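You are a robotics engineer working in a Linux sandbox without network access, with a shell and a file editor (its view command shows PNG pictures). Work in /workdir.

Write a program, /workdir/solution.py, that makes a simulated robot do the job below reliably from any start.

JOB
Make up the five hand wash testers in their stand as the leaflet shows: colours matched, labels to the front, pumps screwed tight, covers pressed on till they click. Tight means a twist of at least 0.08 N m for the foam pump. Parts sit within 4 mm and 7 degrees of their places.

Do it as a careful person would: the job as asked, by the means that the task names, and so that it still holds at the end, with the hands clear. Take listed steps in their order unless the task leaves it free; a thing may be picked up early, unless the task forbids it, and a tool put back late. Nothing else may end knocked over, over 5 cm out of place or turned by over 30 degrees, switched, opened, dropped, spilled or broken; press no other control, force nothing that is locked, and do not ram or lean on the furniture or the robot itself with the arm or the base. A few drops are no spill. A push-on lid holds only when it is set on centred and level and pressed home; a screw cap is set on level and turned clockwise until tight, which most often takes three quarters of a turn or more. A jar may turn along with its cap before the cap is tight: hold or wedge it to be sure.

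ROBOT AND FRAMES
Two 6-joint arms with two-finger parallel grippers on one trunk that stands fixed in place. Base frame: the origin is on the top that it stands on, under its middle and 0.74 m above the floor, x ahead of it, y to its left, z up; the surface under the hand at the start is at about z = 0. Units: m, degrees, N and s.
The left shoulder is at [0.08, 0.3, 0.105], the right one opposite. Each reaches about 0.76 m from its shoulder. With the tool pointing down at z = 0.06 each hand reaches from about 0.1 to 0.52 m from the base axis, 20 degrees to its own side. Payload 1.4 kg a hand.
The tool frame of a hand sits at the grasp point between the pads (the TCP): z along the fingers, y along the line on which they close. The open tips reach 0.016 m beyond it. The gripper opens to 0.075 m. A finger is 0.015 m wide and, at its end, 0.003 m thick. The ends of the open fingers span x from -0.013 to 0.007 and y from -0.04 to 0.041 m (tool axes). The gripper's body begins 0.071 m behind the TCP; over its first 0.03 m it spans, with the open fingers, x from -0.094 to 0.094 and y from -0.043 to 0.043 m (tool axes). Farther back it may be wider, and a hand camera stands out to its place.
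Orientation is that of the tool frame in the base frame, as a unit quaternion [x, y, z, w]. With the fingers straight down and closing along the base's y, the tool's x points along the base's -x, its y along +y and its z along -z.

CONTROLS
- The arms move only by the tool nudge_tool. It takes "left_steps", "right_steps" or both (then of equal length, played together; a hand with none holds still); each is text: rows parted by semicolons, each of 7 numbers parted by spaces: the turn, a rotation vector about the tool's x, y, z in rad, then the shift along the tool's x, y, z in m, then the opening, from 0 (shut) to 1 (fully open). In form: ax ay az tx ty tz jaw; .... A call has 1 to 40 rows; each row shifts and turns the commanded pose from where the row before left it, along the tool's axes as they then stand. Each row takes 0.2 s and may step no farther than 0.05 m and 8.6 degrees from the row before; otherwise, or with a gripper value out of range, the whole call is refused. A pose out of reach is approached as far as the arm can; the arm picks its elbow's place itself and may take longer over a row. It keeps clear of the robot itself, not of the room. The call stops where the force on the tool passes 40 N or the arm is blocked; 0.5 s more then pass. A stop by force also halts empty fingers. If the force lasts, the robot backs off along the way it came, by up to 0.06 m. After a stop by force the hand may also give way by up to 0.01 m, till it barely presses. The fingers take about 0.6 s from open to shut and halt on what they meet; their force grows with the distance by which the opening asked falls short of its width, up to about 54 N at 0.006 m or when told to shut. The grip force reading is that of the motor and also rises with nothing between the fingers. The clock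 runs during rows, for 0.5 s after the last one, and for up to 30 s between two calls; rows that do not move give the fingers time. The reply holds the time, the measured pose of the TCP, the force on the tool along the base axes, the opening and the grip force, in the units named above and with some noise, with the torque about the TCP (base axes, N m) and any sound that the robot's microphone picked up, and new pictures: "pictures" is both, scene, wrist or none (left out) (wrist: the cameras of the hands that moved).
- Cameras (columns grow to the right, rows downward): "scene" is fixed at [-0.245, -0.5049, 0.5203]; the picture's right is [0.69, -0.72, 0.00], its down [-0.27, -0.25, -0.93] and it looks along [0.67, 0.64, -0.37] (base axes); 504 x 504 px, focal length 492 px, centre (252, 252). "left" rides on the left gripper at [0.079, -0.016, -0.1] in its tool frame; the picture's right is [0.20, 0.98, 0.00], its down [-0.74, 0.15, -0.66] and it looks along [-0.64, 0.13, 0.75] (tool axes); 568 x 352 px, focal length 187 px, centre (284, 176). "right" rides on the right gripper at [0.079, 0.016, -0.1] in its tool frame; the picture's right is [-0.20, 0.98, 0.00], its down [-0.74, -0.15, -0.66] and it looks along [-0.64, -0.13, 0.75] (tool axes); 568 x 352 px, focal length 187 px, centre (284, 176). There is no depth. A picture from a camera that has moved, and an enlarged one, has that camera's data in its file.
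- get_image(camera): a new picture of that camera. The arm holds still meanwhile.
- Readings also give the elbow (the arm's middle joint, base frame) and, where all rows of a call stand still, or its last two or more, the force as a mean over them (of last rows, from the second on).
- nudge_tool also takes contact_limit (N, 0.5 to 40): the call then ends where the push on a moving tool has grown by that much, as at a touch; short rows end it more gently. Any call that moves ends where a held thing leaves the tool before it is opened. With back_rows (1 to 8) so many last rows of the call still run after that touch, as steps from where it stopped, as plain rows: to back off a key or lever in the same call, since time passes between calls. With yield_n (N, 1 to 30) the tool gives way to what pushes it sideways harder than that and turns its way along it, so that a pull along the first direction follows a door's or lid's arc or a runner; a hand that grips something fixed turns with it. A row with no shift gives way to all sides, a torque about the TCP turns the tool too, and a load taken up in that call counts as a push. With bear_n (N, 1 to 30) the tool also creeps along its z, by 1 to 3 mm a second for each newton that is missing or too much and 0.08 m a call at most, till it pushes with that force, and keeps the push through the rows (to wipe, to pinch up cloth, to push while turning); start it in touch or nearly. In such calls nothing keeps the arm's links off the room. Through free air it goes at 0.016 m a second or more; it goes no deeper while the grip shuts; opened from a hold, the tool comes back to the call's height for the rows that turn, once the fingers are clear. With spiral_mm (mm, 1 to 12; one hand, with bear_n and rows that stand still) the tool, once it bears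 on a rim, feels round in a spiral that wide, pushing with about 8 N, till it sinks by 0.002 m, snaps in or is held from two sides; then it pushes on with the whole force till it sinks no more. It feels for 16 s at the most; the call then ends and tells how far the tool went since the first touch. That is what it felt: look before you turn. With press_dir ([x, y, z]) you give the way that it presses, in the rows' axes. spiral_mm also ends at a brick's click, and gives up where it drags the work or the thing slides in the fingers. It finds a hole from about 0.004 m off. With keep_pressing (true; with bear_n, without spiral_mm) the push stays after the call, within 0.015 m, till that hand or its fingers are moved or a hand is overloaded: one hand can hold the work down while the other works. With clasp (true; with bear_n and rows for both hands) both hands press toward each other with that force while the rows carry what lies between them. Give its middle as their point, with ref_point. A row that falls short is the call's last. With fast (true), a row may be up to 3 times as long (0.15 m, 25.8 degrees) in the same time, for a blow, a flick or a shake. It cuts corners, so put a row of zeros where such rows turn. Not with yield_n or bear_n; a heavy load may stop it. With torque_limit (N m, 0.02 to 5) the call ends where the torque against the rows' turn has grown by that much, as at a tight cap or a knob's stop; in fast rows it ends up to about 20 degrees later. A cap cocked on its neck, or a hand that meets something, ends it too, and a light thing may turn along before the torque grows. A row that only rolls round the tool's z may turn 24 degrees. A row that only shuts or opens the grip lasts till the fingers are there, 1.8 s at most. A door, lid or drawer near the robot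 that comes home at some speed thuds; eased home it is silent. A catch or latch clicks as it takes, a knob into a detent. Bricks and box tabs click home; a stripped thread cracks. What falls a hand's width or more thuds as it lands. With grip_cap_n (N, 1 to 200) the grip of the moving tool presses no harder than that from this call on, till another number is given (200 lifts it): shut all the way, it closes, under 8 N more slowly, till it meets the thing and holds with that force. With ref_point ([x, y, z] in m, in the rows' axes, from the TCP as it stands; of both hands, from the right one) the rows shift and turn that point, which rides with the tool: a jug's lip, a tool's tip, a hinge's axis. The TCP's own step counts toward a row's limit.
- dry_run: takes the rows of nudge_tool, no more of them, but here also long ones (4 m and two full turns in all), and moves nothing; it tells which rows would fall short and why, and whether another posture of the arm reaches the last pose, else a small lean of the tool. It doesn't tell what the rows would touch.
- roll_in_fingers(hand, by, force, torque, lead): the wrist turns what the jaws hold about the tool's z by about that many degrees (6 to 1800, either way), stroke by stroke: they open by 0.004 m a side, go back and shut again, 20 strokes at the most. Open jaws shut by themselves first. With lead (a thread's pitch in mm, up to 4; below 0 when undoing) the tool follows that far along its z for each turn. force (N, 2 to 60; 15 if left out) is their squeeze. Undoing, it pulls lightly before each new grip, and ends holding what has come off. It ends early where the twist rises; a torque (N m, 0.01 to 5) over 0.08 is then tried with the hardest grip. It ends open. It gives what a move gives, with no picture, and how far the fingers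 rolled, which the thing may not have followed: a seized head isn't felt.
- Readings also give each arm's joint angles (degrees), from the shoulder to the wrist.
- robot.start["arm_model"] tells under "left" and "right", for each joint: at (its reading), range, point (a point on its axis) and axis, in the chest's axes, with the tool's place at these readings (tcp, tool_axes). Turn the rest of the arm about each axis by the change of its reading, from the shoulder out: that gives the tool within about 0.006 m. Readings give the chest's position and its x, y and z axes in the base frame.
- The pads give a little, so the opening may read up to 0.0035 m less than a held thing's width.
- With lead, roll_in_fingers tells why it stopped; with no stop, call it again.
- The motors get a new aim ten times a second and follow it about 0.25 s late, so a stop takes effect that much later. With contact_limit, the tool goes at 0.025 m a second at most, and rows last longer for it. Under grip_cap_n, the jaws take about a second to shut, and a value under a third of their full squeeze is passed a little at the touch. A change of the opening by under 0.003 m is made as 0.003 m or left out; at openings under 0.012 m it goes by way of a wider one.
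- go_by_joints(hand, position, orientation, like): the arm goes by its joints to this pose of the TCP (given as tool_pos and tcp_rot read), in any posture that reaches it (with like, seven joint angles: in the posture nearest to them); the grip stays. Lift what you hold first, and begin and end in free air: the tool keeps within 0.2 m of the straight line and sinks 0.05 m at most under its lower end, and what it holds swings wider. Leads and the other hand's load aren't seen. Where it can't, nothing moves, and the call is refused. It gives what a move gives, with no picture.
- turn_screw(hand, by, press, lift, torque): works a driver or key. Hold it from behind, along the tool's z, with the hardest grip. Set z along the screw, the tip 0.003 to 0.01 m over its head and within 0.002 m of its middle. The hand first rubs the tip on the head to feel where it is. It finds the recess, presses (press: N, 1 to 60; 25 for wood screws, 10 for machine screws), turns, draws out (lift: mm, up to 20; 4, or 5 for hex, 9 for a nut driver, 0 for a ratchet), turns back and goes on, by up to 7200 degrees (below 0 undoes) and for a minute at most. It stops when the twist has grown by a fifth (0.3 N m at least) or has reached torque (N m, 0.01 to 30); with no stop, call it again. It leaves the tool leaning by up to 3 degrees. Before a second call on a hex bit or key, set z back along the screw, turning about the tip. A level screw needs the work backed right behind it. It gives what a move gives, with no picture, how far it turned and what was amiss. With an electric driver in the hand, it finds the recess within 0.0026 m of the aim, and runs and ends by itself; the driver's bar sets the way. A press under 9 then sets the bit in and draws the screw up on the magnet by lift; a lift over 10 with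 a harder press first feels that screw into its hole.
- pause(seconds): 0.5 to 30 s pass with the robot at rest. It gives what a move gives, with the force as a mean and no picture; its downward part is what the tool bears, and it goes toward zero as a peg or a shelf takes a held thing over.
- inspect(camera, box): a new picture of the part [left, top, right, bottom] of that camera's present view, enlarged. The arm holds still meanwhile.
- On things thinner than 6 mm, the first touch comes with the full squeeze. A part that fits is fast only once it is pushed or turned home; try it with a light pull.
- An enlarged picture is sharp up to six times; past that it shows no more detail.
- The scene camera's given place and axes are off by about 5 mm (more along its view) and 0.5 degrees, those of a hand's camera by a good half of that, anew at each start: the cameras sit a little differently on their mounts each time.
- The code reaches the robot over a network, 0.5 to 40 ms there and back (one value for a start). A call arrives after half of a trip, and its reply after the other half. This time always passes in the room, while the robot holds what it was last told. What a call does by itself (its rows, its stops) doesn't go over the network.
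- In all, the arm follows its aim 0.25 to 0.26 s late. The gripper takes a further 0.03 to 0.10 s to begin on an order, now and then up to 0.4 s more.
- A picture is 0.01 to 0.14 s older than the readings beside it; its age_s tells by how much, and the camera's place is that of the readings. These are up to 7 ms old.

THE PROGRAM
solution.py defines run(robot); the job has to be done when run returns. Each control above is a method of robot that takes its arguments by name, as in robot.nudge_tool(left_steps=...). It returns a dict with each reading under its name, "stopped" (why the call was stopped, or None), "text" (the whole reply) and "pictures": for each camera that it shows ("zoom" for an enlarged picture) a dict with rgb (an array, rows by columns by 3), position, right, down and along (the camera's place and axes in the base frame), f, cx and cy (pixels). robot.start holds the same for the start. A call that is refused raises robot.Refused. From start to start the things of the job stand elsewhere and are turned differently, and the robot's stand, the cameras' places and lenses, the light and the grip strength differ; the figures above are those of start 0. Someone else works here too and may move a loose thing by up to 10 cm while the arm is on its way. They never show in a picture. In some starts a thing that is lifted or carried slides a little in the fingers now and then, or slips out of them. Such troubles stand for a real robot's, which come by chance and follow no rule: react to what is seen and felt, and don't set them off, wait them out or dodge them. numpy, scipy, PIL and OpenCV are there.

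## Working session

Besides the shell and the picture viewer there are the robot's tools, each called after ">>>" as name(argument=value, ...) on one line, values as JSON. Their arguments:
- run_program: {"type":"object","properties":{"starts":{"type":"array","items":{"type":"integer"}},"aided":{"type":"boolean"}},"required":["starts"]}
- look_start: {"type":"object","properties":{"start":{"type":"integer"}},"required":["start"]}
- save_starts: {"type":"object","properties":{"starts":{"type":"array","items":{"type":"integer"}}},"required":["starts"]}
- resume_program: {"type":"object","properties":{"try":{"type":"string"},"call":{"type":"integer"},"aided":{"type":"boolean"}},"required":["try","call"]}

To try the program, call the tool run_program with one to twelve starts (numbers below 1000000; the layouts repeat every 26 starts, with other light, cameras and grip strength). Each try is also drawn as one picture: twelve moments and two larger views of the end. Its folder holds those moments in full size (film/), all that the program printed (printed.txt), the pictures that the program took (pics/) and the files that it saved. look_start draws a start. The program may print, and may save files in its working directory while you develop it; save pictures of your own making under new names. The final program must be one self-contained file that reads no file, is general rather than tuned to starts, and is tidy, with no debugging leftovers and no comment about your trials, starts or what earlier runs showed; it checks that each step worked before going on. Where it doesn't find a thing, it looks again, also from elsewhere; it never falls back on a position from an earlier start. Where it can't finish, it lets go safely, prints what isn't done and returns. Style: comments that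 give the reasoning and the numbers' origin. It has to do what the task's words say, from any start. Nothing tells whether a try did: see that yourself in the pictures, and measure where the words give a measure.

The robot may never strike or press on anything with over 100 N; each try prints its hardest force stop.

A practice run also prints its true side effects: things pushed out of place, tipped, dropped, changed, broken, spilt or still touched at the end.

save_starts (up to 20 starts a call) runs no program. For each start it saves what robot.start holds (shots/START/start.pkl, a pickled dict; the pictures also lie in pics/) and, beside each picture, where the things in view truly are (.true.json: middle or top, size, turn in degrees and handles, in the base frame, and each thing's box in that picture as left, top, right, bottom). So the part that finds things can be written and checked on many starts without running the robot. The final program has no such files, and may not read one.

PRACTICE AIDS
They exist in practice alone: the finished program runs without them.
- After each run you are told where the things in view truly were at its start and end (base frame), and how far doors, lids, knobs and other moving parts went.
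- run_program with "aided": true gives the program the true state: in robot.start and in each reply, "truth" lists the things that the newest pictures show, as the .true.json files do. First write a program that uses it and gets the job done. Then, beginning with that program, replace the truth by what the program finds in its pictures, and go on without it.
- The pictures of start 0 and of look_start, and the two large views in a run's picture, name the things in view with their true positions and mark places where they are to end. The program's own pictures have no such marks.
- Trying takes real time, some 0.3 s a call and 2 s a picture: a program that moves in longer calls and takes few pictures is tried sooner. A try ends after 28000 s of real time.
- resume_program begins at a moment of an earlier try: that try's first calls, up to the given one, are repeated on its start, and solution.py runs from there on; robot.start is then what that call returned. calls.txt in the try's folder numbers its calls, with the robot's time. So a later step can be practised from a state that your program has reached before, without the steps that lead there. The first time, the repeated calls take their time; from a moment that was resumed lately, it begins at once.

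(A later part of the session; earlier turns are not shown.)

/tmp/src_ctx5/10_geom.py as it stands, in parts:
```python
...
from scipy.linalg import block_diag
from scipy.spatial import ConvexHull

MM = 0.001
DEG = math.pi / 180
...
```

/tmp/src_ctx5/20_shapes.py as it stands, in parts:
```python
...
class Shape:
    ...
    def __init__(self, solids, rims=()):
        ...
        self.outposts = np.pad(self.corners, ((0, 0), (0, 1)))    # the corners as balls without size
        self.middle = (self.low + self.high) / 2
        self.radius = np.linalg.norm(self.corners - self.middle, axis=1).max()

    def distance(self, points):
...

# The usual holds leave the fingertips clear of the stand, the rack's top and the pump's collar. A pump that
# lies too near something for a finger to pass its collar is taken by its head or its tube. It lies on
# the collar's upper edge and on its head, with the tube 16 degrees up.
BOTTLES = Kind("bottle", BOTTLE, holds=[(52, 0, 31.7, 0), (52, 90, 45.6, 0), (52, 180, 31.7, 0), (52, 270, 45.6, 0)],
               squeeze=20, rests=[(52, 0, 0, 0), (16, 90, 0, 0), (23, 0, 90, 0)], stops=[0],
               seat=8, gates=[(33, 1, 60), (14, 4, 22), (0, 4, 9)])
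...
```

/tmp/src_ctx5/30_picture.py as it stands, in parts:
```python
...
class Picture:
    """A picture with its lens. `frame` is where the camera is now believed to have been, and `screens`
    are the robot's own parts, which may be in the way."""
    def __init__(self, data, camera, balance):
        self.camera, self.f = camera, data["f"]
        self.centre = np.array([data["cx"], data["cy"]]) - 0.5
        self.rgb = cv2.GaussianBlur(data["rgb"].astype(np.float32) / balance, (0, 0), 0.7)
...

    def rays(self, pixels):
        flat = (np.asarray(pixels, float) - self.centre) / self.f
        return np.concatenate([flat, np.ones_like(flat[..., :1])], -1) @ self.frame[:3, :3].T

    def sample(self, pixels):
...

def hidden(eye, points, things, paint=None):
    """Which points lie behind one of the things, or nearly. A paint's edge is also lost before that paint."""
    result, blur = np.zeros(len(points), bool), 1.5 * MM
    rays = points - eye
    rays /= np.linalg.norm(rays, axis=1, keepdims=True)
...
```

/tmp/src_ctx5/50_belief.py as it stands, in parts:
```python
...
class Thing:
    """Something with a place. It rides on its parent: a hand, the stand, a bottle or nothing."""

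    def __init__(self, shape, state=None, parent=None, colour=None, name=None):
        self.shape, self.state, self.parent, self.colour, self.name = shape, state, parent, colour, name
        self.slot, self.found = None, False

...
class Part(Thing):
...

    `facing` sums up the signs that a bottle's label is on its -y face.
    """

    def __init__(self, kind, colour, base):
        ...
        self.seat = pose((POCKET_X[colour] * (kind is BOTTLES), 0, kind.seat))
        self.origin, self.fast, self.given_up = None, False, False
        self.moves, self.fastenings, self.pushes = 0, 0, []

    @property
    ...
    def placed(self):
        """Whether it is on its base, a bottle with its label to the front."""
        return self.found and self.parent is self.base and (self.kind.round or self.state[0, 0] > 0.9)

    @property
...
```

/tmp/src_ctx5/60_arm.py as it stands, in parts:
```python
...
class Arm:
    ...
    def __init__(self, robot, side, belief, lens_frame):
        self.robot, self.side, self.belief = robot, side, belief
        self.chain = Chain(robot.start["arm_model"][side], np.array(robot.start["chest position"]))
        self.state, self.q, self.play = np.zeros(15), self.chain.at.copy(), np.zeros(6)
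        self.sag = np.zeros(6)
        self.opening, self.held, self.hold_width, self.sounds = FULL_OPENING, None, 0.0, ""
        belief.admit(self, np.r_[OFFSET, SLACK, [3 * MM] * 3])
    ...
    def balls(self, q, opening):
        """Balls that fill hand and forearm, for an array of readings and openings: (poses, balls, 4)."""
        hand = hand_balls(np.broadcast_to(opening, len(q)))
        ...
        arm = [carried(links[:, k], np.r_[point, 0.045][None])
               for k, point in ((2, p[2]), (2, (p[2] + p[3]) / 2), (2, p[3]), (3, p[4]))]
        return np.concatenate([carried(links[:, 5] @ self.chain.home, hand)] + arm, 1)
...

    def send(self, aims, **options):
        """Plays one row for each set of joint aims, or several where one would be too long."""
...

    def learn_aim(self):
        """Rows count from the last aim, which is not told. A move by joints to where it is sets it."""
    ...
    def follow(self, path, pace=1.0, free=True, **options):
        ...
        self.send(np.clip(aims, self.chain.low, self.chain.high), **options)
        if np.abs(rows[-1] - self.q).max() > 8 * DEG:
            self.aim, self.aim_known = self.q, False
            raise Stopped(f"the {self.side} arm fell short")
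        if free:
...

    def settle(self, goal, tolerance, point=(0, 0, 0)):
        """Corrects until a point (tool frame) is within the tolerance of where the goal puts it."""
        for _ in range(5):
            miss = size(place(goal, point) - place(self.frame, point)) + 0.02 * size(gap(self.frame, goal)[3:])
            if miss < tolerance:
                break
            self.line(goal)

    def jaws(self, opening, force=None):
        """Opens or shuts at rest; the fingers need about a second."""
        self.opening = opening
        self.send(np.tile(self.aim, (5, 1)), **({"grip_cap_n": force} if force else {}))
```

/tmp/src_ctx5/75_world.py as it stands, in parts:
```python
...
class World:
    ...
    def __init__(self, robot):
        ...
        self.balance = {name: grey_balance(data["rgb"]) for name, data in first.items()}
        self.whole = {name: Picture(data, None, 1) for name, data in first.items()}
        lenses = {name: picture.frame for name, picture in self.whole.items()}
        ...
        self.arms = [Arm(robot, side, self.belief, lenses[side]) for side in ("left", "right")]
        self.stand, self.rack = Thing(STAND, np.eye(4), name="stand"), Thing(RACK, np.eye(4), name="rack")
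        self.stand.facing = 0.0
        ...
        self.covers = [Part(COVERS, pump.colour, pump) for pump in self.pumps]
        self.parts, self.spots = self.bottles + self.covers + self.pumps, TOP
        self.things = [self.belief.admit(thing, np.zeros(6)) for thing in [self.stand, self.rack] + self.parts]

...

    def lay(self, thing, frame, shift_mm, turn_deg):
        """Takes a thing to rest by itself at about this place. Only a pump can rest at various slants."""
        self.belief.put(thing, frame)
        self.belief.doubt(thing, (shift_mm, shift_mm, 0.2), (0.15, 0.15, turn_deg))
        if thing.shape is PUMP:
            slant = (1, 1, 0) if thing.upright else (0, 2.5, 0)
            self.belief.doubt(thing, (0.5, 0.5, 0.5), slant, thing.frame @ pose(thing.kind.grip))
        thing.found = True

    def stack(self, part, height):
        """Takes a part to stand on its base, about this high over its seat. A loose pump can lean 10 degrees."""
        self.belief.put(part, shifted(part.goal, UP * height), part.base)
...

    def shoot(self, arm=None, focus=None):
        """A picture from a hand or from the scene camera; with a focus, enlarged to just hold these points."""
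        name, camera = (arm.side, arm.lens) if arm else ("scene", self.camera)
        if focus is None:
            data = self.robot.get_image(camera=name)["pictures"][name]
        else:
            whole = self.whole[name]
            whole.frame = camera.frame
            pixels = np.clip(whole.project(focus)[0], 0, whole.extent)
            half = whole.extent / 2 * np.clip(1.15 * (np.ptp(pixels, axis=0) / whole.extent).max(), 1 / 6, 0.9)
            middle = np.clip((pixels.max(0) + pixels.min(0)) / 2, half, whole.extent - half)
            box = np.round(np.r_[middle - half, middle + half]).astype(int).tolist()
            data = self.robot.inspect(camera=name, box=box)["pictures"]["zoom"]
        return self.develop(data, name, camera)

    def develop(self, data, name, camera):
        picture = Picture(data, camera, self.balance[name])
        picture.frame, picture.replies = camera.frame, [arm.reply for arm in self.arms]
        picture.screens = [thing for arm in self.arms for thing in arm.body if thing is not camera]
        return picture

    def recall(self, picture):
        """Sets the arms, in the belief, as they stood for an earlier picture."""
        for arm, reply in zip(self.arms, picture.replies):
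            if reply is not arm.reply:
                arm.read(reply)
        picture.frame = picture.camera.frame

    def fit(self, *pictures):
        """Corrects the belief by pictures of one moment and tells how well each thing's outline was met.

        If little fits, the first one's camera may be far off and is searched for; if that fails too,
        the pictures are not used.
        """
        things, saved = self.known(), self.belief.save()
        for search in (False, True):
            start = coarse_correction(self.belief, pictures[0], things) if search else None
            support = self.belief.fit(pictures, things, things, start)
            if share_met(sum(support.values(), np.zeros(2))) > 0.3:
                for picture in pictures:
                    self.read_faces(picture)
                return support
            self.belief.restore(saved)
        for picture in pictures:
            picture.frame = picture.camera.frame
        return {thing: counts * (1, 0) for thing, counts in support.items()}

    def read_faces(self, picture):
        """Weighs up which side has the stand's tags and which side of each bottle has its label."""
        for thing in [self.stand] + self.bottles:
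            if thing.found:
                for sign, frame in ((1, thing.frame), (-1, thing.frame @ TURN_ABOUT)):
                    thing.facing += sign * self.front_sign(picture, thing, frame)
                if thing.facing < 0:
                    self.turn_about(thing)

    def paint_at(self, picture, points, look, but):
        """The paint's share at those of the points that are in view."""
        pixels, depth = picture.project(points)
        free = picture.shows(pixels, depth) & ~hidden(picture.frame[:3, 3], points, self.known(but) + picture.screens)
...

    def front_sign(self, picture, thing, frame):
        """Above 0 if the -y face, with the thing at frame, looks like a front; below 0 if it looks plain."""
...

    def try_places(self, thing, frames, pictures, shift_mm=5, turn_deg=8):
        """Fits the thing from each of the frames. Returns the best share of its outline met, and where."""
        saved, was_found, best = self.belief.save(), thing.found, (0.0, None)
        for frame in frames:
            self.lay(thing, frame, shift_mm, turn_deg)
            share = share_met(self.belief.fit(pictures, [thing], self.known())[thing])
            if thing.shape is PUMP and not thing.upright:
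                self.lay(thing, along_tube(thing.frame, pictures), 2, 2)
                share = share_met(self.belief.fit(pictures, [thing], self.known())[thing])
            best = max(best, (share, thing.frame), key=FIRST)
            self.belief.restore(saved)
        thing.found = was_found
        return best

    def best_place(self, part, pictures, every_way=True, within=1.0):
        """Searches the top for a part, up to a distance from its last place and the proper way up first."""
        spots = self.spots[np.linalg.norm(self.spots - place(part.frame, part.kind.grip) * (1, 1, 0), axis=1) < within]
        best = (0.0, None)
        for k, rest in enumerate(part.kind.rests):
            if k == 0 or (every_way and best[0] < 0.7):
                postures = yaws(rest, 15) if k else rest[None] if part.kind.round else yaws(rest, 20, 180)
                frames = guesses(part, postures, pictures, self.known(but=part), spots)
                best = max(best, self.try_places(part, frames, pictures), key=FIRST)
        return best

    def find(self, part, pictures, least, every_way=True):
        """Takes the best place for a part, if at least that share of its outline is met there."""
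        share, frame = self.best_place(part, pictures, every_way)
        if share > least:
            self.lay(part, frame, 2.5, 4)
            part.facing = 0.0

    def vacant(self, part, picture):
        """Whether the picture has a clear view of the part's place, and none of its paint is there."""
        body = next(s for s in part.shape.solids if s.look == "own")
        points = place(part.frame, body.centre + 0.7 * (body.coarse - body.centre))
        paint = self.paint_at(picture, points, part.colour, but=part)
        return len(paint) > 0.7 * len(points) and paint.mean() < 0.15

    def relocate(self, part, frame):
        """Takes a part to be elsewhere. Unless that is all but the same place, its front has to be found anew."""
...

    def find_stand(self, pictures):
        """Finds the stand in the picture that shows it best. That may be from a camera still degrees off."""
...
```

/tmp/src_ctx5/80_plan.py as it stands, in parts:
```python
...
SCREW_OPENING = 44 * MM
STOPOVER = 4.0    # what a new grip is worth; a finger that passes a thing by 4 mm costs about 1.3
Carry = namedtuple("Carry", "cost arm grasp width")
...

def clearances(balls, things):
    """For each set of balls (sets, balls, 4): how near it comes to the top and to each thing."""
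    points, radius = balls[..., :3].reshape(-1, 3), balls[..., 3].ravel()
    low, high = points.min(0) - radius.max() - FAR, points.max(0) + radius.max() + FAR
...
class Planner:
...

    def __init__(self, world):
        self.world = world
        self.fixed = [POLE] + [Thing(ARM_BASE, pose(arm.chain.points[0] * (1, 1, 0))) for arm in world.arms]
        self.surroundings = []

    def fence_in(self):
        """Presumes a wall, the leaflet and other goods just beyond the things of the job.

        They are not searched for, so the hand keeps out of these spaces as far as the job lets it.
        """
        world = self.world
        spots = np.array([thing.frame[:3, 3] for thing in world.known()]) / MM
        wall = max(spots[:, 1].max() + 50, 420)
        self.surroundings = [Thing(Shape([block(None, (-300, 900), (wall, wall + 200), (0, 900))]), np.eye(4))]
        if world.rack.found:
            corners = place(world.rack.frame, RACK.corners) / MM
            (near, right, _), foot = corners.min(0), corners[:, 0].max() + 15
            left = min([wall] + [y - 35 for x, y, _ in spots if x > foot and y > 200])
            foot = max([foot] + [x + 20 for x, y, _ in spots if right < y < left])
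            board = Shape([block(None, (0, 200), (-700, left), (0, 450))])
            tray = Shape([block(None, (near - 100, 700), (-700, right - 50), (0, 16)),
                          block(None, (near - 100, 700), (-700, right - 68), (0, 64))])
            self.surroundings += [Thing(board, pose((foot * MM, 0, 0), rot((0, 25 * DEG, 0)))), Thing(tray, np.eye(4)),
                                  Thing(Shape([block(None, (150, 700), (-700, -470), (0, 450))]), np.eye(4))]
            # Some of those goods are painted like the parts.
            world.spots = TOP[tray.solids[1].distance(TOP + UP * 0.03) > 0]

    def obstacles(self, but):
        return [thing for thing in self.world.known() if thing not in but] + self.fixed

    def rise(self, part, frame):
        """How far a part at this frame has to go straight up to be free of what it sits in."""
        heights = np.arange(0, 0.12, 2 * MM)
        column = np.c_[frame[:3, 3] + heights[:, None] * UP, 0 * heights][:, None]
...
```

```bash
cd /workdir && for r in 27 30 35 39 40 41; do echo $r $(grep -o "fast [A-Za-z]* force [0-9.]*" runs/028_start$r/trace.txt | awk '{print substr($2,1,1) $4}'); done; grep -h -A3 "PRESS" runs/028_start*/trace.txt | grep "!!" | cut -c1-140 | head; python3 - <<'E'
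import sys; sys.path.insert(0,'dev')
from ed import *
# ---- shapes
sub('20_shapes.py','''# The usual holds leave the fingertips clear of the stand, the rack's top and the pump's collar. A pump that
# lies too near something for a finger to pass its collar is taken by its head or its tube. It lies on
# the collar's upper edge and on its head, with the tube 16 degrees up.
BOTTLES = Kind("bottle", BOTTLE, holds=[(52, 0, 31.7, 0), (52, 90, 45.6, 0), (52, 180, 31.7, 0), (52, 270, 45.6, 0)],
''','''# The usual holds leave the fingertips clear of the stand, the rack's top and the pump's collar. A bottle in a
# tight corner is taken by its neck, which allows any heading. A pump that lies too near something for a
# finger to pass its collar is taken by its head or its tube. It lies on the collar's upper edge and on its
# head, with the tube 16 degrees up.
BOTTLES = Kind("bottle", BOTTLE, holds=[(52, 0, 31.7, 0), (52, 90, 45.6, 0), (52, 180, 31.7, 0), (52, 270, 45.6, 0),
                                        *((83, heading, 22, 3.5) for heading in range(0, 360, 30))],
''')
sub('20_shapes.py','''        self.middle = (self.low + self.high) / 2
''','''        self.middle = (self.low + self.high) / 2
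        self.painted = [s for s in solids if s.look in ("own", "wood")]
''')
# ---- belief
sub('50_belief.py','''    """Something with a place. It rides on its parent: a hand, the stand, a bottle or nothing."""
''','''    """Something with a place. It rides on its parent: a hand, the stand, a bottle or nothing.

    `askew` tells that it does not rest flat on the top, so that its height and lean are not known beforehand.
    """
''')
sub('50_belief.py',"self.slot, self.found = None, False","self.slot, self.found, self.askew = None, False, False")
sub('50_belief.py','''    `facing` sums up the signs that a bottle's label is on its -y face.
''','''    `facing` sums up the signs that a bottle's label is on its -y face. `shunned` lists the arms and hand
    poses with which a step on it went wrong.
''')
sub('50_belief.py','''        self.origin, self.fast, self.given_up = None, False, False
        self.moves, self.fastenings, self.pushes = 0, 0, []
''','''        self.origin, self.fast, self.sought = None, False, False
        self.moves, self.fastenings, self.shunned = 0, 0, []
''')
sub('50_belief.py','''        """Whether it is on its base, a bottle with its label to the front."""
        return self.found and self.parent is self.base and (self.kind.round or self.state[0, 0] > 0.9)
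''','''        """Whether it is on its base; a bottle also has to be right down, with its label to the front."""
        seated = self.state[0, 0] > 0.9 and self.state[2, 3] < self.kind.seat + 4 * MM
        return self.found and self.parent is self.base and (seated or self.kind is not BOTTLES)
''')
# ---- arm
sub('60_arm.py','self.opening, self.held, self.hold_width, self.sounds = FULL_OPENING, None, 0.0, ""','self.opening, self.held, self.partner, self.sounds = FULL_OPENING, None, None, ""')
sub('60_arm.py','''        self.robot, self.side, self.belief = robot, side, belief
''','''        self.robot, self.side, self.belief = robot, side, belief
        self.sign = 1 if side == "left" else -1
''')
sub('60_arm.py','''"""Balls that fill hand and forearm, for''','''"""Balls that fill hand and arm, for''')
sub('60_arm.py','''               for k, point in ((2, p[2]), (2, (p[2] + p[3]) / 2), (2, p[3]), (3, p[4]))]''',
'''               for k, point in ((1, (p[1] + 2 * p[2]) / 3), (2, p[2]), (2, (2 * p[2] + p[3]) / 3),
                                (2, (p[2] + 2 * p[3]) / 3), (2, p[3]), (3, p[4]))]''')
cut('60_arm.py','''    def send(self, aims''','''    def learn_aim''','''    def as_text(self, aims):
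        """The robot's rows for going from the first of the joint aims through the others."""
        poses = self.chain.forward(np.array(aims))
        rows = [(*rotvec(D[:3, :3]), *D[:3, 3], self.opening / FULL_OPENING) for D in np.linalg.inv(poses[:-1]) @ poses[1:]]
        return {f"{self.side}_steps": "; ".join(" ".join(f"{v:.6f}" for v in row) for row in rows)}

    def send(self, aims, **options):
        """Plays one row for each set of joint aims, or several where one would be too long."""
        path = [self.aim]
        for aim in aims:
            path += self.steps(path[-1], aim)
        for first in range(0, len(path) - 1, 40):
            stretch = path[first:first + 41]
            self.read(self.robot.nudge_tool(**self.as_text(stretch), pictures="none", **options))
            self.aim, stopped = stretch[-1], self.reply["stopped"]
            self.sounds += "".join(line for line in self.reply["text"].splitlines() if line.startswith("heard"))
            if stopped:
                self.aim, self.aim_known = self.q, False
                raise Stopped(f"the {self.side} arm stopped: {stopped}")
            if self.held and self.empty:
                raise Trouble(f"the {self.held.name} has slipped out")

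    def rehearse(self, path):
        """Asks the robot whether it would follow a path: if it swerves round itself, it may hit other things."""
        self.learn_aim()
        rows = self.rows(np.vstack([self.q, path]), 1.0)[1:]
        rows = rows[::-1][::math.ceil(len(rows) / 40)][::-1]
        if not self.robot.dry_run(**self.as_text([self.aim, *rows]))["every row is in reach"]:
            raise Trouble(f"the {self.side} arm would come too near the robot itself")

    @property
    def empty(self):
        """Whether the fingers are nearer together than the thinnest hold, a pump's tube, lets them come."""
        return self.width < 1.6 * MM

''')
# ---- search
cut('70_search.py','''def outline_score''','''def along_tube''','''def outline_score(picture, share, shape, frames, tolerance):
    """For each frame: along how much of the painted outline there is paint just inside and none outside."""
    corners = np.vstack([solid.coarse for solid in shape.painted])
    corners = corners[ConvexHull(corners).vertices]
    pixels, depth = picture.project(corners @ frames[:, :3, :3].transpose(0, 2, 1) + frames[:, None, :3, 3])
    ends = np.take_along_axis(pixels, (pixels @ COMPASS.T).argmax(1)[..., None], 1)
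    sides = np.roll(ends, -1, 1) - ends
    length = np.linalg.norm(sides, axis=2) + 1e-6
    out = sides[..., ::-1] * (1, -1) / length[..., None]
    out *= np.maximum(tolerance * picture.f / np.maximum(depth.mean(1), 0.03), 2)[:, None, None]
    score = 0
    for part in (1 / 6, 1 / 2, 5 / 6):
        middle = np.clip(ends + part * sides, -1e4, 1e4)
        score = score + np.nan_to_num(look_up(share, middle - out) * (1 - look_up(share, middle + out))) / 3
    return (score * length).sum(1) / length.sum(1) * (depth.min(1) > 0.015)


def likeliest(thing, frames, pictures, known, count=3):
    """A few of the frames, unlike each other, at which the thing's outline best fits the unexplained paint."""
    shares = [unexplained(picture, paint_of(thing), known) for picture in pictures]
    score = sum(outline_score(p, share, thing.shape, frames, 5 * MM) ** 2 for p, share in zip(pictures, shares))
    best = []
    while len(best) < count and score.max(initial=0) > 0.1:
        best.append(frames[score.argmax()])
        cosines = (frames[:, :3, :3] * best[-1][:3, :3]).sum(1)
        alike = ((np.abs(cosines[:, 0]) > 0.85) | (thing.shape in (PUMP, COVER))) & (cosines[:, 2] > 0.85)
        score[alike & (np.linalg.norm(frames[:, :3, 3] - best[-1][:3, 3], axis=1) < 0.02)] = 0
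    return best


def guesses(thing, postures, pictures, known, spots):
    """The likeliest places for a thing, over one of the spots and in one of the postures (frames over the origin)."""
    hearts = (postures @ np.r_[thing.shape.painted[0].centre, 1])[:, :3]
    votes = np.zeros(len(spots))
    for picture in pictures:
        pixels, depth = picture.project(spots + hearts[0, 2] * UP)
        # Closing the gaps keeps labels and holes from outvoting the paint round them.
        share = cv2.blur(unexplained(picture, paint_of(thing), known), (3, 3))
        filled = cv2.morphologyEx(share, cv2.MORPH_CLOSE, np.ones((15, 15)))
        votes += np.nan_to_num(look_up(filled, np.clip(pixels, -1e4, 1e4))) * (depth > 0.015)
    cells = np.argsort(-votes)[:min(1500, 16000 // len(postures))]
    cells = spots[cells[votes[cells] > 0.5]]
    centred = np.tile(shifted(postures, -hearts * (1, 1, 0)), (len(cells), 1, 1, 1))
    return likeliest(thing, shifted(centred, cells[:, None]).reshape(-1, 4, 4), pictures, known)


def tumbled(part, step_deg):
    """Postures of a part at every slant and heading, in even steps, with the middle of its paint at the origin."""
    spins = [0] if part.kind.round else range(0, 180, step_deg)
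    return np.array([standing(0, 0, 0, heading) @ pose(R=rot((0, slant * DEG, 0))) @ standing(0, 0, 0, spin * DEG)
                     for slant in range(0, 181, step_deg) for spin in spins
                     for heading in np.linspace(0, 2 * math.pi, 1 + round(360 / step_deg * math.sin(slant * DEG)), False)]
                    ) @ pose(-part.shape.painted[0].centre)


def guesses_askew(part, pictures, known, spots):
    """The likeliest places for a part that has fallen onto or against something: first roughly, then finely."""
    space = np.concatenate([spots + UP * z for z in np.arange(15, 120, 10) * MM])
    around = np.array(list(itertools.product((-6, 0, 6), repeat=3))) * MM
    hearts = [place(T, part.shape.painted[0].centre) for T in guesses(part, tumbled(part, 60), pictures, known, space)]
    fine = tumbled(part, 18 if part.kind.round else 26)
    return [frame for heart in hearts for frame in guesses(part, fine, pictures, known, heart + around)]


def slid(state):
    """The places in the hand (tool frame) that a part can reach by sliding along the pads and swinging between them."""
    slides = [pose(PAD + (x * MM, 0, z * MM), rot((0, swing * DEG, 0)))
              for x in range(-28, 29, 4) for z in range(-12, 41, 4) for swing in range(-64, 65, 8)]
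    return np.array(slides) @ pose(-PAD) @ state


''')
sub('70_search.py','''    """Where the top meets a wall that stands square to a base axis: the darkest line, of those at `across`."""
    spots = np.zeros((len(across), len(along), 3))
    spots[..., axis], spots[..., 1 - axis] = across[:, None], along
    aside, score = np.eye(3)[axis] * 9 * MM, 0
    for picture in pictures:
        pixels, depth = picture.project(spots + np.array([-1, 0, 1])[:, None, None, None] * aside)
''','''    """The y of the dark seam at the foot of the left wall, from `nearest` outward; far off if there is none."""
    across, along = np.arange(nearest, 0.62, MM), np.arange(0.12, 0.6, 4 * MM)
    spots, score = np.stack(np.broadcast_arrays(along, across[:, None], 0.0), -1), 0
    for picture in pictures:
        pixels, depth = picture.project(np.array([spots + (0, aside * MM, 0) for aside in (-9, 0, 9)]))
''')
sub('70_search.py','def seam(pictures, axis, across, along):','def wall_seam(pictures, nearest):')
sub('70_search.py','    return across[score.argmax()], score','    return across[score.argmax() if score.max() > 0.2 else -1]')
E
```

```text
27 T17.8 T22.0 T16.8 T18.4
30 T18.3 T22.8 T3.8 T21.4
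35 T18.7 T23.4
39 T23.6 T17.9 T21.7 T17.2
40 T22.1 T4.4 T17.3 T24.4
41 T18.9 T16.6 T22.8 T17.3 T17.9
```

```bash
cd /workdir && python3 - <<'E'
import pickle,collections,glob
for d in ['27','30','35','39','40','41']:
    st,calls=pickle.load(open(f'runs/028_start{d}/log.pkl','rb'))[:2]
    print(d,collections.Counter(round(r[s+'_width']*1e3,1) for n,k,r in calls if not isinstance(r,str) for s in('left','right') if r.get(s+'_width',1)<.006).most_common(8), st['pictures']['scene']['position'])
E
python3 - <<'E'
import sys; sys.path.insert(0,'/workdir/dev')
from ed import *
f='75_world.py'
sub(f,'''        self.stand, self.rack = Thing''','''        self.arms[1].partner, self.arms[0].partner = self.arms
        self.stand, self.rack = Thing''')
sub(f,'''        self.parts, self.spots = self.bottles + self.covers + self.pumps, TOP
''','''        self.parts, self.spots, self.surroundings = self.bottles + self.covers + self.pumps, TOP, []
''')
cut(f,'''    def lay(self''','''    def stack(''','''    def lay(self, thing, frame, shift_mm, turn_deg):
        """Takes a thing to rest by itself at about this place. Even on the flat, a pump can have various slants."""
        self.belief.put(thing, frame)
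        height, lean = (shift_mm, turn_deg) if thing.askew else (0.2, 0.15)
        self.belief.doubt(thing, (shift_mm, shift_mm, height), (lean, lean, turn_deg))
        if thing.shape is PUMP:
            slant = (1, 1, 0) if thing.upright else (0, 2.5, 0)
            self.belief.doubt(thing, (0.5, 0.5, 0.5), slant, thing.frame @ pose(thing.kind.grip))
        thing.found = True

''')
cut(f,'''    def shoot(self''','''    def recall(''','''    def shoot(self, arm=None, focus=None):
        """A picture from a hand or from the scene camera; with a focus, enlarged to just hold these points."""
        name = arm.side if arm else "scene"
        if focus is None:
            return self.develop(self.robot.get_image(camera=name)["pictures"][name], arm)
        whole = self.mount(self.whole[name], arm)
        pixels = np.clip(whole.project(focus)[0], 0, whole.extent)
        half = whole.extent / 2 * np.clip(1.15 * (np.ptp(pixels, axis=0) / whole.extent).max(), 1 / 6, 0.9)
        middle = np.clip((pixels.max(0) + pixels.min(0)) / 2, half, whole.extent - half)
        box = np.round(np.r_[middle - half, middle + half]).astype(int).tolist()
        return self.develop(self.robot.inspect(camera=name, box=box)["pictures"]["zoom"], arm)

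    def close_views(self, eyes, focus):
        """Enlarged pictures of some points from each hand, or the scene camera (None), that can see a part of them."""
        wholes = [self.mount(self.whole[arm.side if arm else "scene"], arm) for arm in eyes]
        return [self.shoot(arm, focus) for arm, whole in zip(eyes, wholes) if whole.sees(focus).mean() > 0.15]

    def develop(self, data, arm=None):
        return self.mount(Picture(data, self.balance[arm.side if arm else "scene"]), arm)

    def mount(self, picture, arm):
        """Ties a picture to its camera as that now stands."""
        picture.camera = arm.lens if arm else self.camera
        picture.frame, picture.replies = picture.camera.frame, [each.reply for each in self.arms]
        picture.screens = [thing for each in self.arms for thing in each.body if thing is not picture.camera]
        picture.screens += self.surroundings
        return picture

''')
sub(f,'Picture(data, None, 1)','Picture(data, 1)')
cut(f,'''    def fit(self''','''    def front_sign''','''    def fit(self, *pictures):
        """Corrects the belief by pictures of one moment and tells how well each thing's outline was met.

        If little fits, the first one's camera may be far off and is searched for; if that fails too,
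        the pictures are not used.
        """
        things, saved = self.known(), self.belief.save()
        for search in (False, True):
            start = coarse_correction(self.belief, pictures[0], things) if search and pictures else None
            support = self.belief.fit(pictures, things, things, start)
            if share_met(sum(support.values(), np.zeros(2))) > 0.3:
                return support
            self.belief.restore(saved)
        for picture in pictures:
            picture.frame = picture.camera.frame
        return {thing: counts * (1, 0) for thing, counts in support.items()}

    def read_faces(self, *pictures):
        """Weighs up which side has the stand's tags and which side of each bottle has its label."""
        for picture, thing in itertools.product(pictures, [self.stand] + self.bottles):
            if thing.found:
                for sign, frame in ((1, thing.frame), (-1, thing.frame @ TURN_ABOUT)):
                    thing.facing += sign * self.front_sign(picture, thing, frame)
                if thing.facing < 0:
                    self.turn_about(thing)

    def paint_at(self, picture, points, look, but):
        """The paint's share at those of the points that are in view."""
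        return look_up(picture.share(look), picture.project(points[picture.sees(points, self.known(but))])[0])

''')
cut(f,'''    def try_places''','''    def find_stand''','''    def try_places(self, thing, frames, pictures, shift_mm=5, turn_deg=8):
        """Fits the thing from each of the frames. Returns the best share of its outline met, and where."""
        saved, was_found, best = self.belief.save(), thing.found, (0.0, None)
        for frame in frames:
            self.lay(thing, frame, shift_mm, turn_deg)
            share = share_met(self.belief.fit(pictures, [thing], self.known())[thing])
            if thing.shape is PUMP and not thing.upright and not thing.askew:
                self.lay(thing, along_tube(thing.frame, pictures), 2, 2)
                share = share_met(self.belief.fit(pictures, [thing], self.known())[thing])
            best = max(best, (share, thing.frame), key=FIRST)
            self.belief.restore(saved)
        thing.found = was_found
        return best

    def spots_near(self, thing, within):
        return self.spots[np.linalg.norm((self.spots - place(thing.frame, thing.shape.middle))[:, :2], axis=1) < within]

    def find(self, part, pictures, least, ways):
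        """Takes the best place for a part, if at least that share of its outline is met there.

        The ways are tried until one fits well: 1 the proper way up, 2 also lying, 3 also askew near its last place.
        """
        known, best = self.known(but=part), (least, None, False)
        for k, rest in enumerate(part.kind.rests if ways > 1 else part.kind.rests[:1]):
            if best[0] < 0.7 or best[1] is None:
                postures = yaws(rest, 15) if k else rest[None] if part.kind.round else yaws(rest, 20, 180)
                part.askew = False
                share, frame = self.try_places(part, guesses(part, postures, pictures, known, self.spots), pictures)
                best = max(best, (share, frame, False), key=FIRST)
        if ways > 2 and best[0] < 0.7:
            part.askew = True
            share, frame = self.try_places(part, guesses_askew(part, pictures, known, self.spots_near(part, 0.35)), pictures)
            # With more freedom anything fits a little better.
            best = max(best, (0.85 * share, frame, True), key=FIRST)
        _, frame, part.askew = best
        if frame is not None:
            self.lay(part, frame, 2.5, 4)
            part.facing = 0.0

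    def vacant(self, part, picture):
        """Whether the picture has a clear view of the part's place, and none of its paint is there."""
        body = part.shape.painted[0]
        points = place(part.frame, body.centre + 0.7 * (body.coarse - body.centre))
        paint = self.paint_at(picture, points, part.colour, but=part)
        return len(paint) > 0.7 * len(points) and paint.mean() < 0.15

    def relocate(self, thing, share, pictures, within):
        """Looks near its place for a thing whose outline was poorly met. True if it fits clearly better there."""
        stills, turned_by = [picture.still() for picture in pictures], np.arange(-40, 41, 5) * DEG
        postures = np.array([standing(0, 0, 0, a) for a in turned_by]) @ shifted(thing.frame, -thing.frame[:3, 3] * (1, 1, 0))
        frames = guesses(thing, postures, stills, self.known(but=thing), self.spots_near(thing, within))
        better, frame = self.try_places(thing, [thing.frame] + frames, stills)
        if better < max(0.5, share + 0.12):
            return False
        self.lay(thing, frame, 3, 4)
        self.belief.fit(pictures, [thing], self.known())
        return True

    def follow_up(self, pictures, support, wanted):
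        """Deals with loose things that are not where they were. Someone may have moved one by 10 cm."""
        for thing, counts in support.items():
            share = share_met(counts, 5)
            if thing in (self.stand, self.rack):
                if share < 0.15 and counts[0] > 80 and self.relocate(thing, share, pictures, 0.12):
                    raise Trouble(f"the {thing.name} has been moved")
            elif thing.parent is None and counts[0] > 8 and share < (0.5 if thing is wanted else 0.3):
                # A poor match alone may come from gloss or shade, or from something unknown in the way.
                if any(self.vacant(thing, picture) for picture in pictures) and share < 0.3:
                    thing.found = False
                elif thing is wanted and not self.relocate(thing, share, pictures, 0.04) and share < 0.15:
                    thing.found = False

''')
f='30_picture.py'
cut(f,'''    """A picture with its lens.''','''        self.centre = np.array([data["cx"]''','''    """A picture with its lens. `frame` is where its `camera` is now believed to have been, and `screens`
    are the robot's own parts and the surroundings, which may be in the way."""

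    def __init__(self, data, balance):
        self.camera, self.f = None, data["f"]
''')
sub(f,'''    def rays(self, pixels):
        flat = (np.asarray(pixels, float) - self.centre) / self.f
        return np.concatenate([flat, np.ones_like(flat[..., :1])], -1) @ self.frame[:3, :3].T
''','''    def sees(self, points, things=()):
        """Which of the points are in the picture, and behind neither a screen nor one of the things."""
        return self.shows(*self.project(points)) & ~hidden(self.frame[:3, 3], points, [*things, *self.screens])
''')
E
grep -n "rays(" src/*.py
```

```text
27 [(0.0, 68), (3.0, 4)] [-0.2862 -0.6202  1.1149]
30 [(0.0, 113)] [-0.2419 -0.4563  1.1975]
35 [(0.0, 65)] [-0.0931  0.0063  0.6243]
39 [(0.8, 38), (0.4, 36), (0.0, 12), (3.0, 5)] [ 0.1074 -0.0861  0.9872]
40 [(0.0, 64), (2.9, 5)] [-0.3541 -0.5496  1.0769]
41 [(0.0, 37), (0.4, 8)] [-0.5371 -0.8472  1.2881]
src/70_search.py:167:    spots, score = np.stack(np.broadcast_arrays(along, across[:, None], 0.0), -1), 0
```

```bash
cd /workdir && cat > dev/t34.py <<'E'
exec(open('/workdir/dev/rp.py').read())
for d in sys.argv[1:]:
    R=Replay(d); ch={s:Chain(R.start['arm_model'][s],np.array(R.start['chest position'])) for s in('left','right')}
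    M=pickle.load(open(d+'/moves.pkl','rb')); e=np.array([size(gap(*ch[m[0]].forward(np.array([m[2],m[7]])))[:3])/MM for m in M if m[4]])
    print(d[-8:],len(e),np.percentile(e,[50,90,97]).round(1),np.sort(e)[-9:].round(0),np.argsort(e)[-9:])
E
python3 dev/t34.py runs/028_start*
```

```text
_start27 237 [1.8 4.3 6.3] [ 6.  6.  8.  8. 12. 14. 15. 16. 17.] [128  58  56  64  63  52  54  53  55]
_start30 250 [1.7 3.4 4.5] [4. 5. 5. 5. 5. 5. 5. 5. 5.] [190  54 205 249 243  97  69 198 156]
_start35 311 [1.7 4.2 5.2] [5. 6. 6. 6. 6. 6. 6. 7. 7.] [308 205 242 187 225 204 117 216 122]
_start39 245 [ 1.7  5.4 34.7] [34. 35. 36. 37. 37. 37. 37. 37. 38.] [39 38 37 33 28 30 31 32 29]
_start40 277 [1.6 3.  4.1] [4. 4. 5. 5. 6. 6. 6. 7. 7.] [ 25 218  47  88  23  71  72  63  61]
_start41 198 [1.3 3.  3.8] [4. 4. 4. 4. 4. 5. 5. 7. 8.] [ 53  55 111 106 101   6 110  54 102]
```

```bash
cd /workdir && python3 - <<'E'
import sys; sys.path.insert(0,'/workdir/dev')
from ed import *
f='60_arm.py'
sub(f,'''        if np.abs(rows[-1] - self.q).max() > 8 * DEG:
''','''        # In free air the hand comes to rest within 8 mm of its aim.
        miss = size(gap(*self.chain.forward(np.array([self.q, rows[-1]])))[:3])
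        if np.abs(rows[-1] - self.q).max() > 8 * DEG or (free and miss > 11 * MM):
''')
sub(f,'''raise Stopped(f"the {self.side} arm fell short")''','''raise Stopped(f"the {self.side} arm was held up")''')
cut(f,'''    def settle(''','''    def jaws''','''    def settle(self, goal, tolerance, point=(0, 0, 0)):
        """Corrects until a point (tool frame) is within the tolerance of where the goal puts it."""
        for attempt in range(6):
            miss = size(place(goal, point) - place(self.frame, point)) + 0.02 * size(gap(self.frame, goal)[3:])
            if miss < tolerance:
                break
            if attempt > 1 and miss > tolerance + 3 * MM:
                raise Trouble(f"something is in the {self.side} hand's way")
            if attempt < 5:
                self.line(goal)

''')
sub('10_geom.py','from scipy.spatial import ConvexHull\n','from scipy.spatial import ConvexHull\nfrom scipy.spatial.distance import cdist\n')
sub('75_world.py','''        picture.screens += self.surroundings
''','''        picture.screens += [thing for thing in self.surroundings
                            if thing.shape.distance(place(inverse(thing.frame), picture.frame[None, :3, 3]))[0] > 10 * MM]
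''')
f='80_plan.py'
sub(f,'''STOPOVER = 4.0 ''','''SLIDE = 25 * MM    # room kept under a load, which may slide down in the fingers
STOPOVER = 4.0 ''')
sub(f,'''

def clearances(''','''# Left hand's x, y, z, heading and tilt for looking on while the other hand works; mirrored for the right.
PERCHES = list(itertools.product((0.18, 0.28, 0.38), (0.03, 0.17, 0.3), (0.27, 0.36), range(-150, 151, 30), (-30, 0, 30, 60)))


def own_side(arm, x, y, z, heading, tilt):
    return tool_pose((x, arm.sign * y, z), arm.sign * heading * DEG, tilt * DEG)


def in_the_way(eyes, points, balls):
    """For each eye, with its set of balls: the share of the points that are behind one of them."""
    sights, centres = points - eyes[:, None], balls[..., :3] - eyes[:, None]
    lengths = np.linalg.norm(sights, axis=2)[..., None]
    along = sights @ centres.transpose(0, 2, 1) / lengths
    aside = (centres ** 2).sum(2)[:, None] - along ** 2
    return ((along > 0.025) & (along < lengths) & (aside < balls[:, None, :, 3] ** 2)).any(2).mean(1)


def clearances(''')
cut(f,'''    def __init__(self, world):''','''    def rate_grasps''','''    def __init__(self, world):
        self.world = world
        self.fixed = self.own = [POLE] + [Thing(ARM_BASE, pose(arm.chain.points[0] * (1, 1, 0))) for arm in world.arms]

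    def fence_in(self, pictures):
        """Finds the left wall, and presumes the back wall, the leaflet and other goods just beyond the things of the job.

        Those are not searched for, so the hand keeps out of these spaces as far as the job lets it.
        """
        def box(x, y, height):
            return Thing(Shape([block(None, x, y, (0, height))]), np.eye(4))

        world = self.world
        spots = np.array([thing.frame[:3, 3] for thing in world.known()]) / MM
        # The seam lies some 5 mm before the wall's face.
        wall = wall_seam(pictures, spots[:, 1].max() * MM) / MM + 5
        self.fixed = self.own + [box((-300, 900), (wall, wall + 200), 900)]
        world.surroundings = [box((max(spots[:, 0].max() + 100, 640), 900), (-700, 700), 900), box((150, 700), (-700, -470), 450)]
        if world.rack.found:
            corners = place(world.rack.frame, RACK.corners) / MM
            (near, right, _), foot = corners.min(0), corners[:, 0].max() + 15
            left = min([wall] + [y - 35 for x, y, _ in spots if x > foot and y > 200])
            foot = max([foot] + [x + 20 for x, y, _ in spots if right < y < left])
            board = box((0, 200), (-700, left), 450)
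            board.state = pose((foot * MM, 0, 0), rot((0, 25 * DEG, 0)))
            tray, tiles = (box((near - 100, 700), (-700, right - apart), height) for apart, height in ((50, 16), (68, 64)))
            world.surroundings += [board, tray, tiles]
            # Some of those goods are painted like the parts.
            world.spots = TOP[tiles.shape.distance(TOP + UP * 0.03) > 0]

    def obstacles(self, but=None):
        return self.world.known(but) + self.fixed

    def rise(self, part, frame):
        """How far a part at this frame has to go straight up to be free of what it sits in."""
        heights = np.arange(0, 0.12, 2 * MM)
        core = np.vstack([np.zeros(4), part.shape.outposts[::6] - (0, 0, 0, 2 * MM)])
        inside = clearances(carried(shifted(np.tile(frame, (len(heights), 1, 1)), heights[:, None] * UP), core),
                            self.world.known(part))[:, 1:].min(1) < 0
        return heights[inside].max(initial=0) + HOVER

    def rate(self, arm, tools, opening, part, rise=0.0):
        """The cost of working on a part at each tool pose, with the way in and the way up; infinite if it can't be done."""
        shape, tools = tools.shape[:-2], tools.reshape(-1, 4, 4)
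        cost, opening = np.full(len(tools), np.inf), np.broadcast_to(opening, shape).ravel()
        # The pads close about level, and from above.
        chosen = np.flatnonzero((np.abs(tools[:, 2, 1]) < (0.7 if part.askew else 0.3)) & (tools[:, 2, 2] < -0.25))
        tools = tools[chosen]
        q = arm.solve(np.array([tools, backed(tools, APPROACH / 3), backed(tools, APPROACH), shifted(tools, UP * rise)]))
        room = arm.chain.room(q).min(0, initial=np.inf)
        reached = room > 2.5 * DEG
        if reached.any():
            chosen, tools, tilt = chosen[reached], tools[reached], np.arccos(-tools[reached, 2, 2].clip(-1, 1))
            balls = np.concatenate([arm.balls(each[reached], opening[chosen]) for each in q], 1)
            hard, soft = clearances(balls, self.obstacles(part)), clearances(balls, self.world.surroundings)[:, 1:]
            # Far over on the other side, the other arm is hard to keep out of the way.
            crossing = np.maximum(-arm.sign * tools[:, 1, 3] - 0.05, 0)
            cost[chosen] = (np.where(hard.min(1) > 0.5 * MM, 3 * crowding(hard, 12 * MM), np.inf) + crowding(soft, 12 * MM)
                            + crowding(room[reached, None], 12 * DEG) + (tilt / (45 * DEG)) ** 2 + (crossing / 0.1) ** 2)
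            for tried in (T for each, T in part.shunned if each is arm):
                unlike = ((tools - tried)[:, :3] / (0.7, 0.7, 0.7, 0.03)) ** 2
                cost[chosen] += 1.5 * np.exp(-unlike.sum((1, 2)))
        return cost.reshape(shape)

''')
sub(f,"opening, [part], self.rise(part, frames[0]))","opening, part, self.rise(part, frames[0]))")
sub(f,"self.obstacles([part]) + self.surroundings","self.obstacles(part) + self.world.surroundings",0)
sub(f,"SCREW_OPENING, [pump])","SCREW_OPENING, pump)")
sub(f,"def push(self, cover, shunned):","def push(self, cover):")
sub(f,'''        Poses near the shunned ones are avoided.
''','')
sub(f,'''0.0, [cover]) for arm in self.world.arms])
        for pose_tried in shunned:
            cost += 2 * np.maximum(tips[:, :3, 0] @ pose_tried[:3, 0], 0)
''','''0.0, cover) for arm in self.world.arms])
''')
sub(f,"self.obstacles([])).min() < 15 * MM","self.world.known(arm.held)).min() < 15 * MM")
cut(f,'''    def route(''',None,'''    def route(self, arm, goal, also=()):
        """The way that keeps hand and load clearest of everything, and of these too; None if all ways touch something."""
        things, best = self.obstacles(arm.held) + list(also), (np.inf, None)
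        for way in self.ways(arm, goal):
            q = arm.rows(np.array([arm.q] + way), 0.4)
            balls = below = arm.balls(q, max(arm.width, arm.opening))
            lean = 0
            if arm.held:
                frames = arm.forward(q) @ arm.held.state
                balls, below = (np.concatenate([balls, carried(shifted(frames, -UP * by), arm.held.shape.outposts)], 1)
                                for by in (0, SLIDE))
                lean = np.arccos(np.clip(frames[:, 2, 2], -1, 1)).max() * (arm.held.kind is BOTTLES)
            hard, soft = clearances(balls, things), clearances(below, self.world.surroundings + self.world.known(arm.held))
            # No way can be clearer than its own ends.
            deepest = (hard - np.minimum(np.minimum(hard[0], hard[-1]), 0)).min()
            cost = (3 * crowding(hard, 0.025).sum() + crowding(soft, 0.025).sum() / 2 + 0.1 * len(q)
                    + (lean / (20 * DEG)) ** 2 + 1e4 * max(-deepest, 0) / FAR)
            if deepest > -3 * MM:
                best = min(best, (cost, way), key=FIRST)
        return best[1]

    def perches(self, arm, path, points):
        """The best few readings for the other arm while this one goes along a path: clear of it and, if there
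        are points to watch, with a view of them that runs across that of this hand's camera."""
        other, rows = arm.partner, arm.rows(np.vstack([arm.q, path]), 1.0)
        q = other.solve(np.array([own_side(other, *perch) for perch in PERCHES]))
        q = np.vstack([other.q, q[other.chain.room(q) > 8 * DEG]])
        balls, swept = other.balls(q, other.width), arm.balls(rows, FULL_OPENING)
        effort = np.abs(q - other.q).max(1)
        cost = 0.4 * (effort > 0) + 0.2 * effort
        cost += 10 * crowding(clearances(balls, self.obstacles() + self.world.surroundings), FAR)
        lenses = other.forward(q) @ other.lens.state
        eyes = lenses[:, :3, 3]
        if len(points):
            sights = points.mean(0) - eyes
            x, y, z = spin(lenses[:, :3, :3].transpose(0, 2, 1), sights).T
            far, mine = np.linalg.norm(sights, axis=1), unit(points.mean(0) - (arm.forward(rows[-1]) @ arm.lens.state)[:3, 3])
            blocked = in_the_way(eyes, points, np.concatenate([balls, np.tile(swept[-1], (len(q), 1, 1))], 1))
            in_view = (np.abs(x) < 1.25 * z) & (np.abs(y) < 0.75 * z)
            cost += np.where(in_view, 3 * blocked + 2 * (sights @ mine / far) ** 2 + (far / 0.6) ** 2, 6)
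        swept, rated = swept.reshape(-1, 4), []
        for k in np.argsort(cost):
            if len(rated) > 3 and cost[k] > sorted(rated)[3][0]:
                break
            room = (cdist(balls[k, :, :3], swept[:, :3]) - balls[k, :, 3:] - swept[:, 3]).min(keepdims=True)[0]
            if room > 0.025:
                behind = hidden(eyes[k], points, self.world.known() + self.world.surroundings, blur=-3 * MM)
                rated.append((cost[k] + 8 * crowding(room, 0.07) + 3 * behind.sum() / max(len(points), 1), k))
        return [q[k] for _, k in sorted(rated)[:4]]
''')
sub('30_picture.py','''def hidden(eye, points, things, paint=None):''','''def hidden(eye, points, things, paint=None, blur=1.5 * MM):''')
sub('30_picture.py','''    result, blur = np.zeros(len(points), bool), 1.5 * MM
''','''    result = np.zeros(len(points), bool)
''')
E
```

```text
(no output)
```

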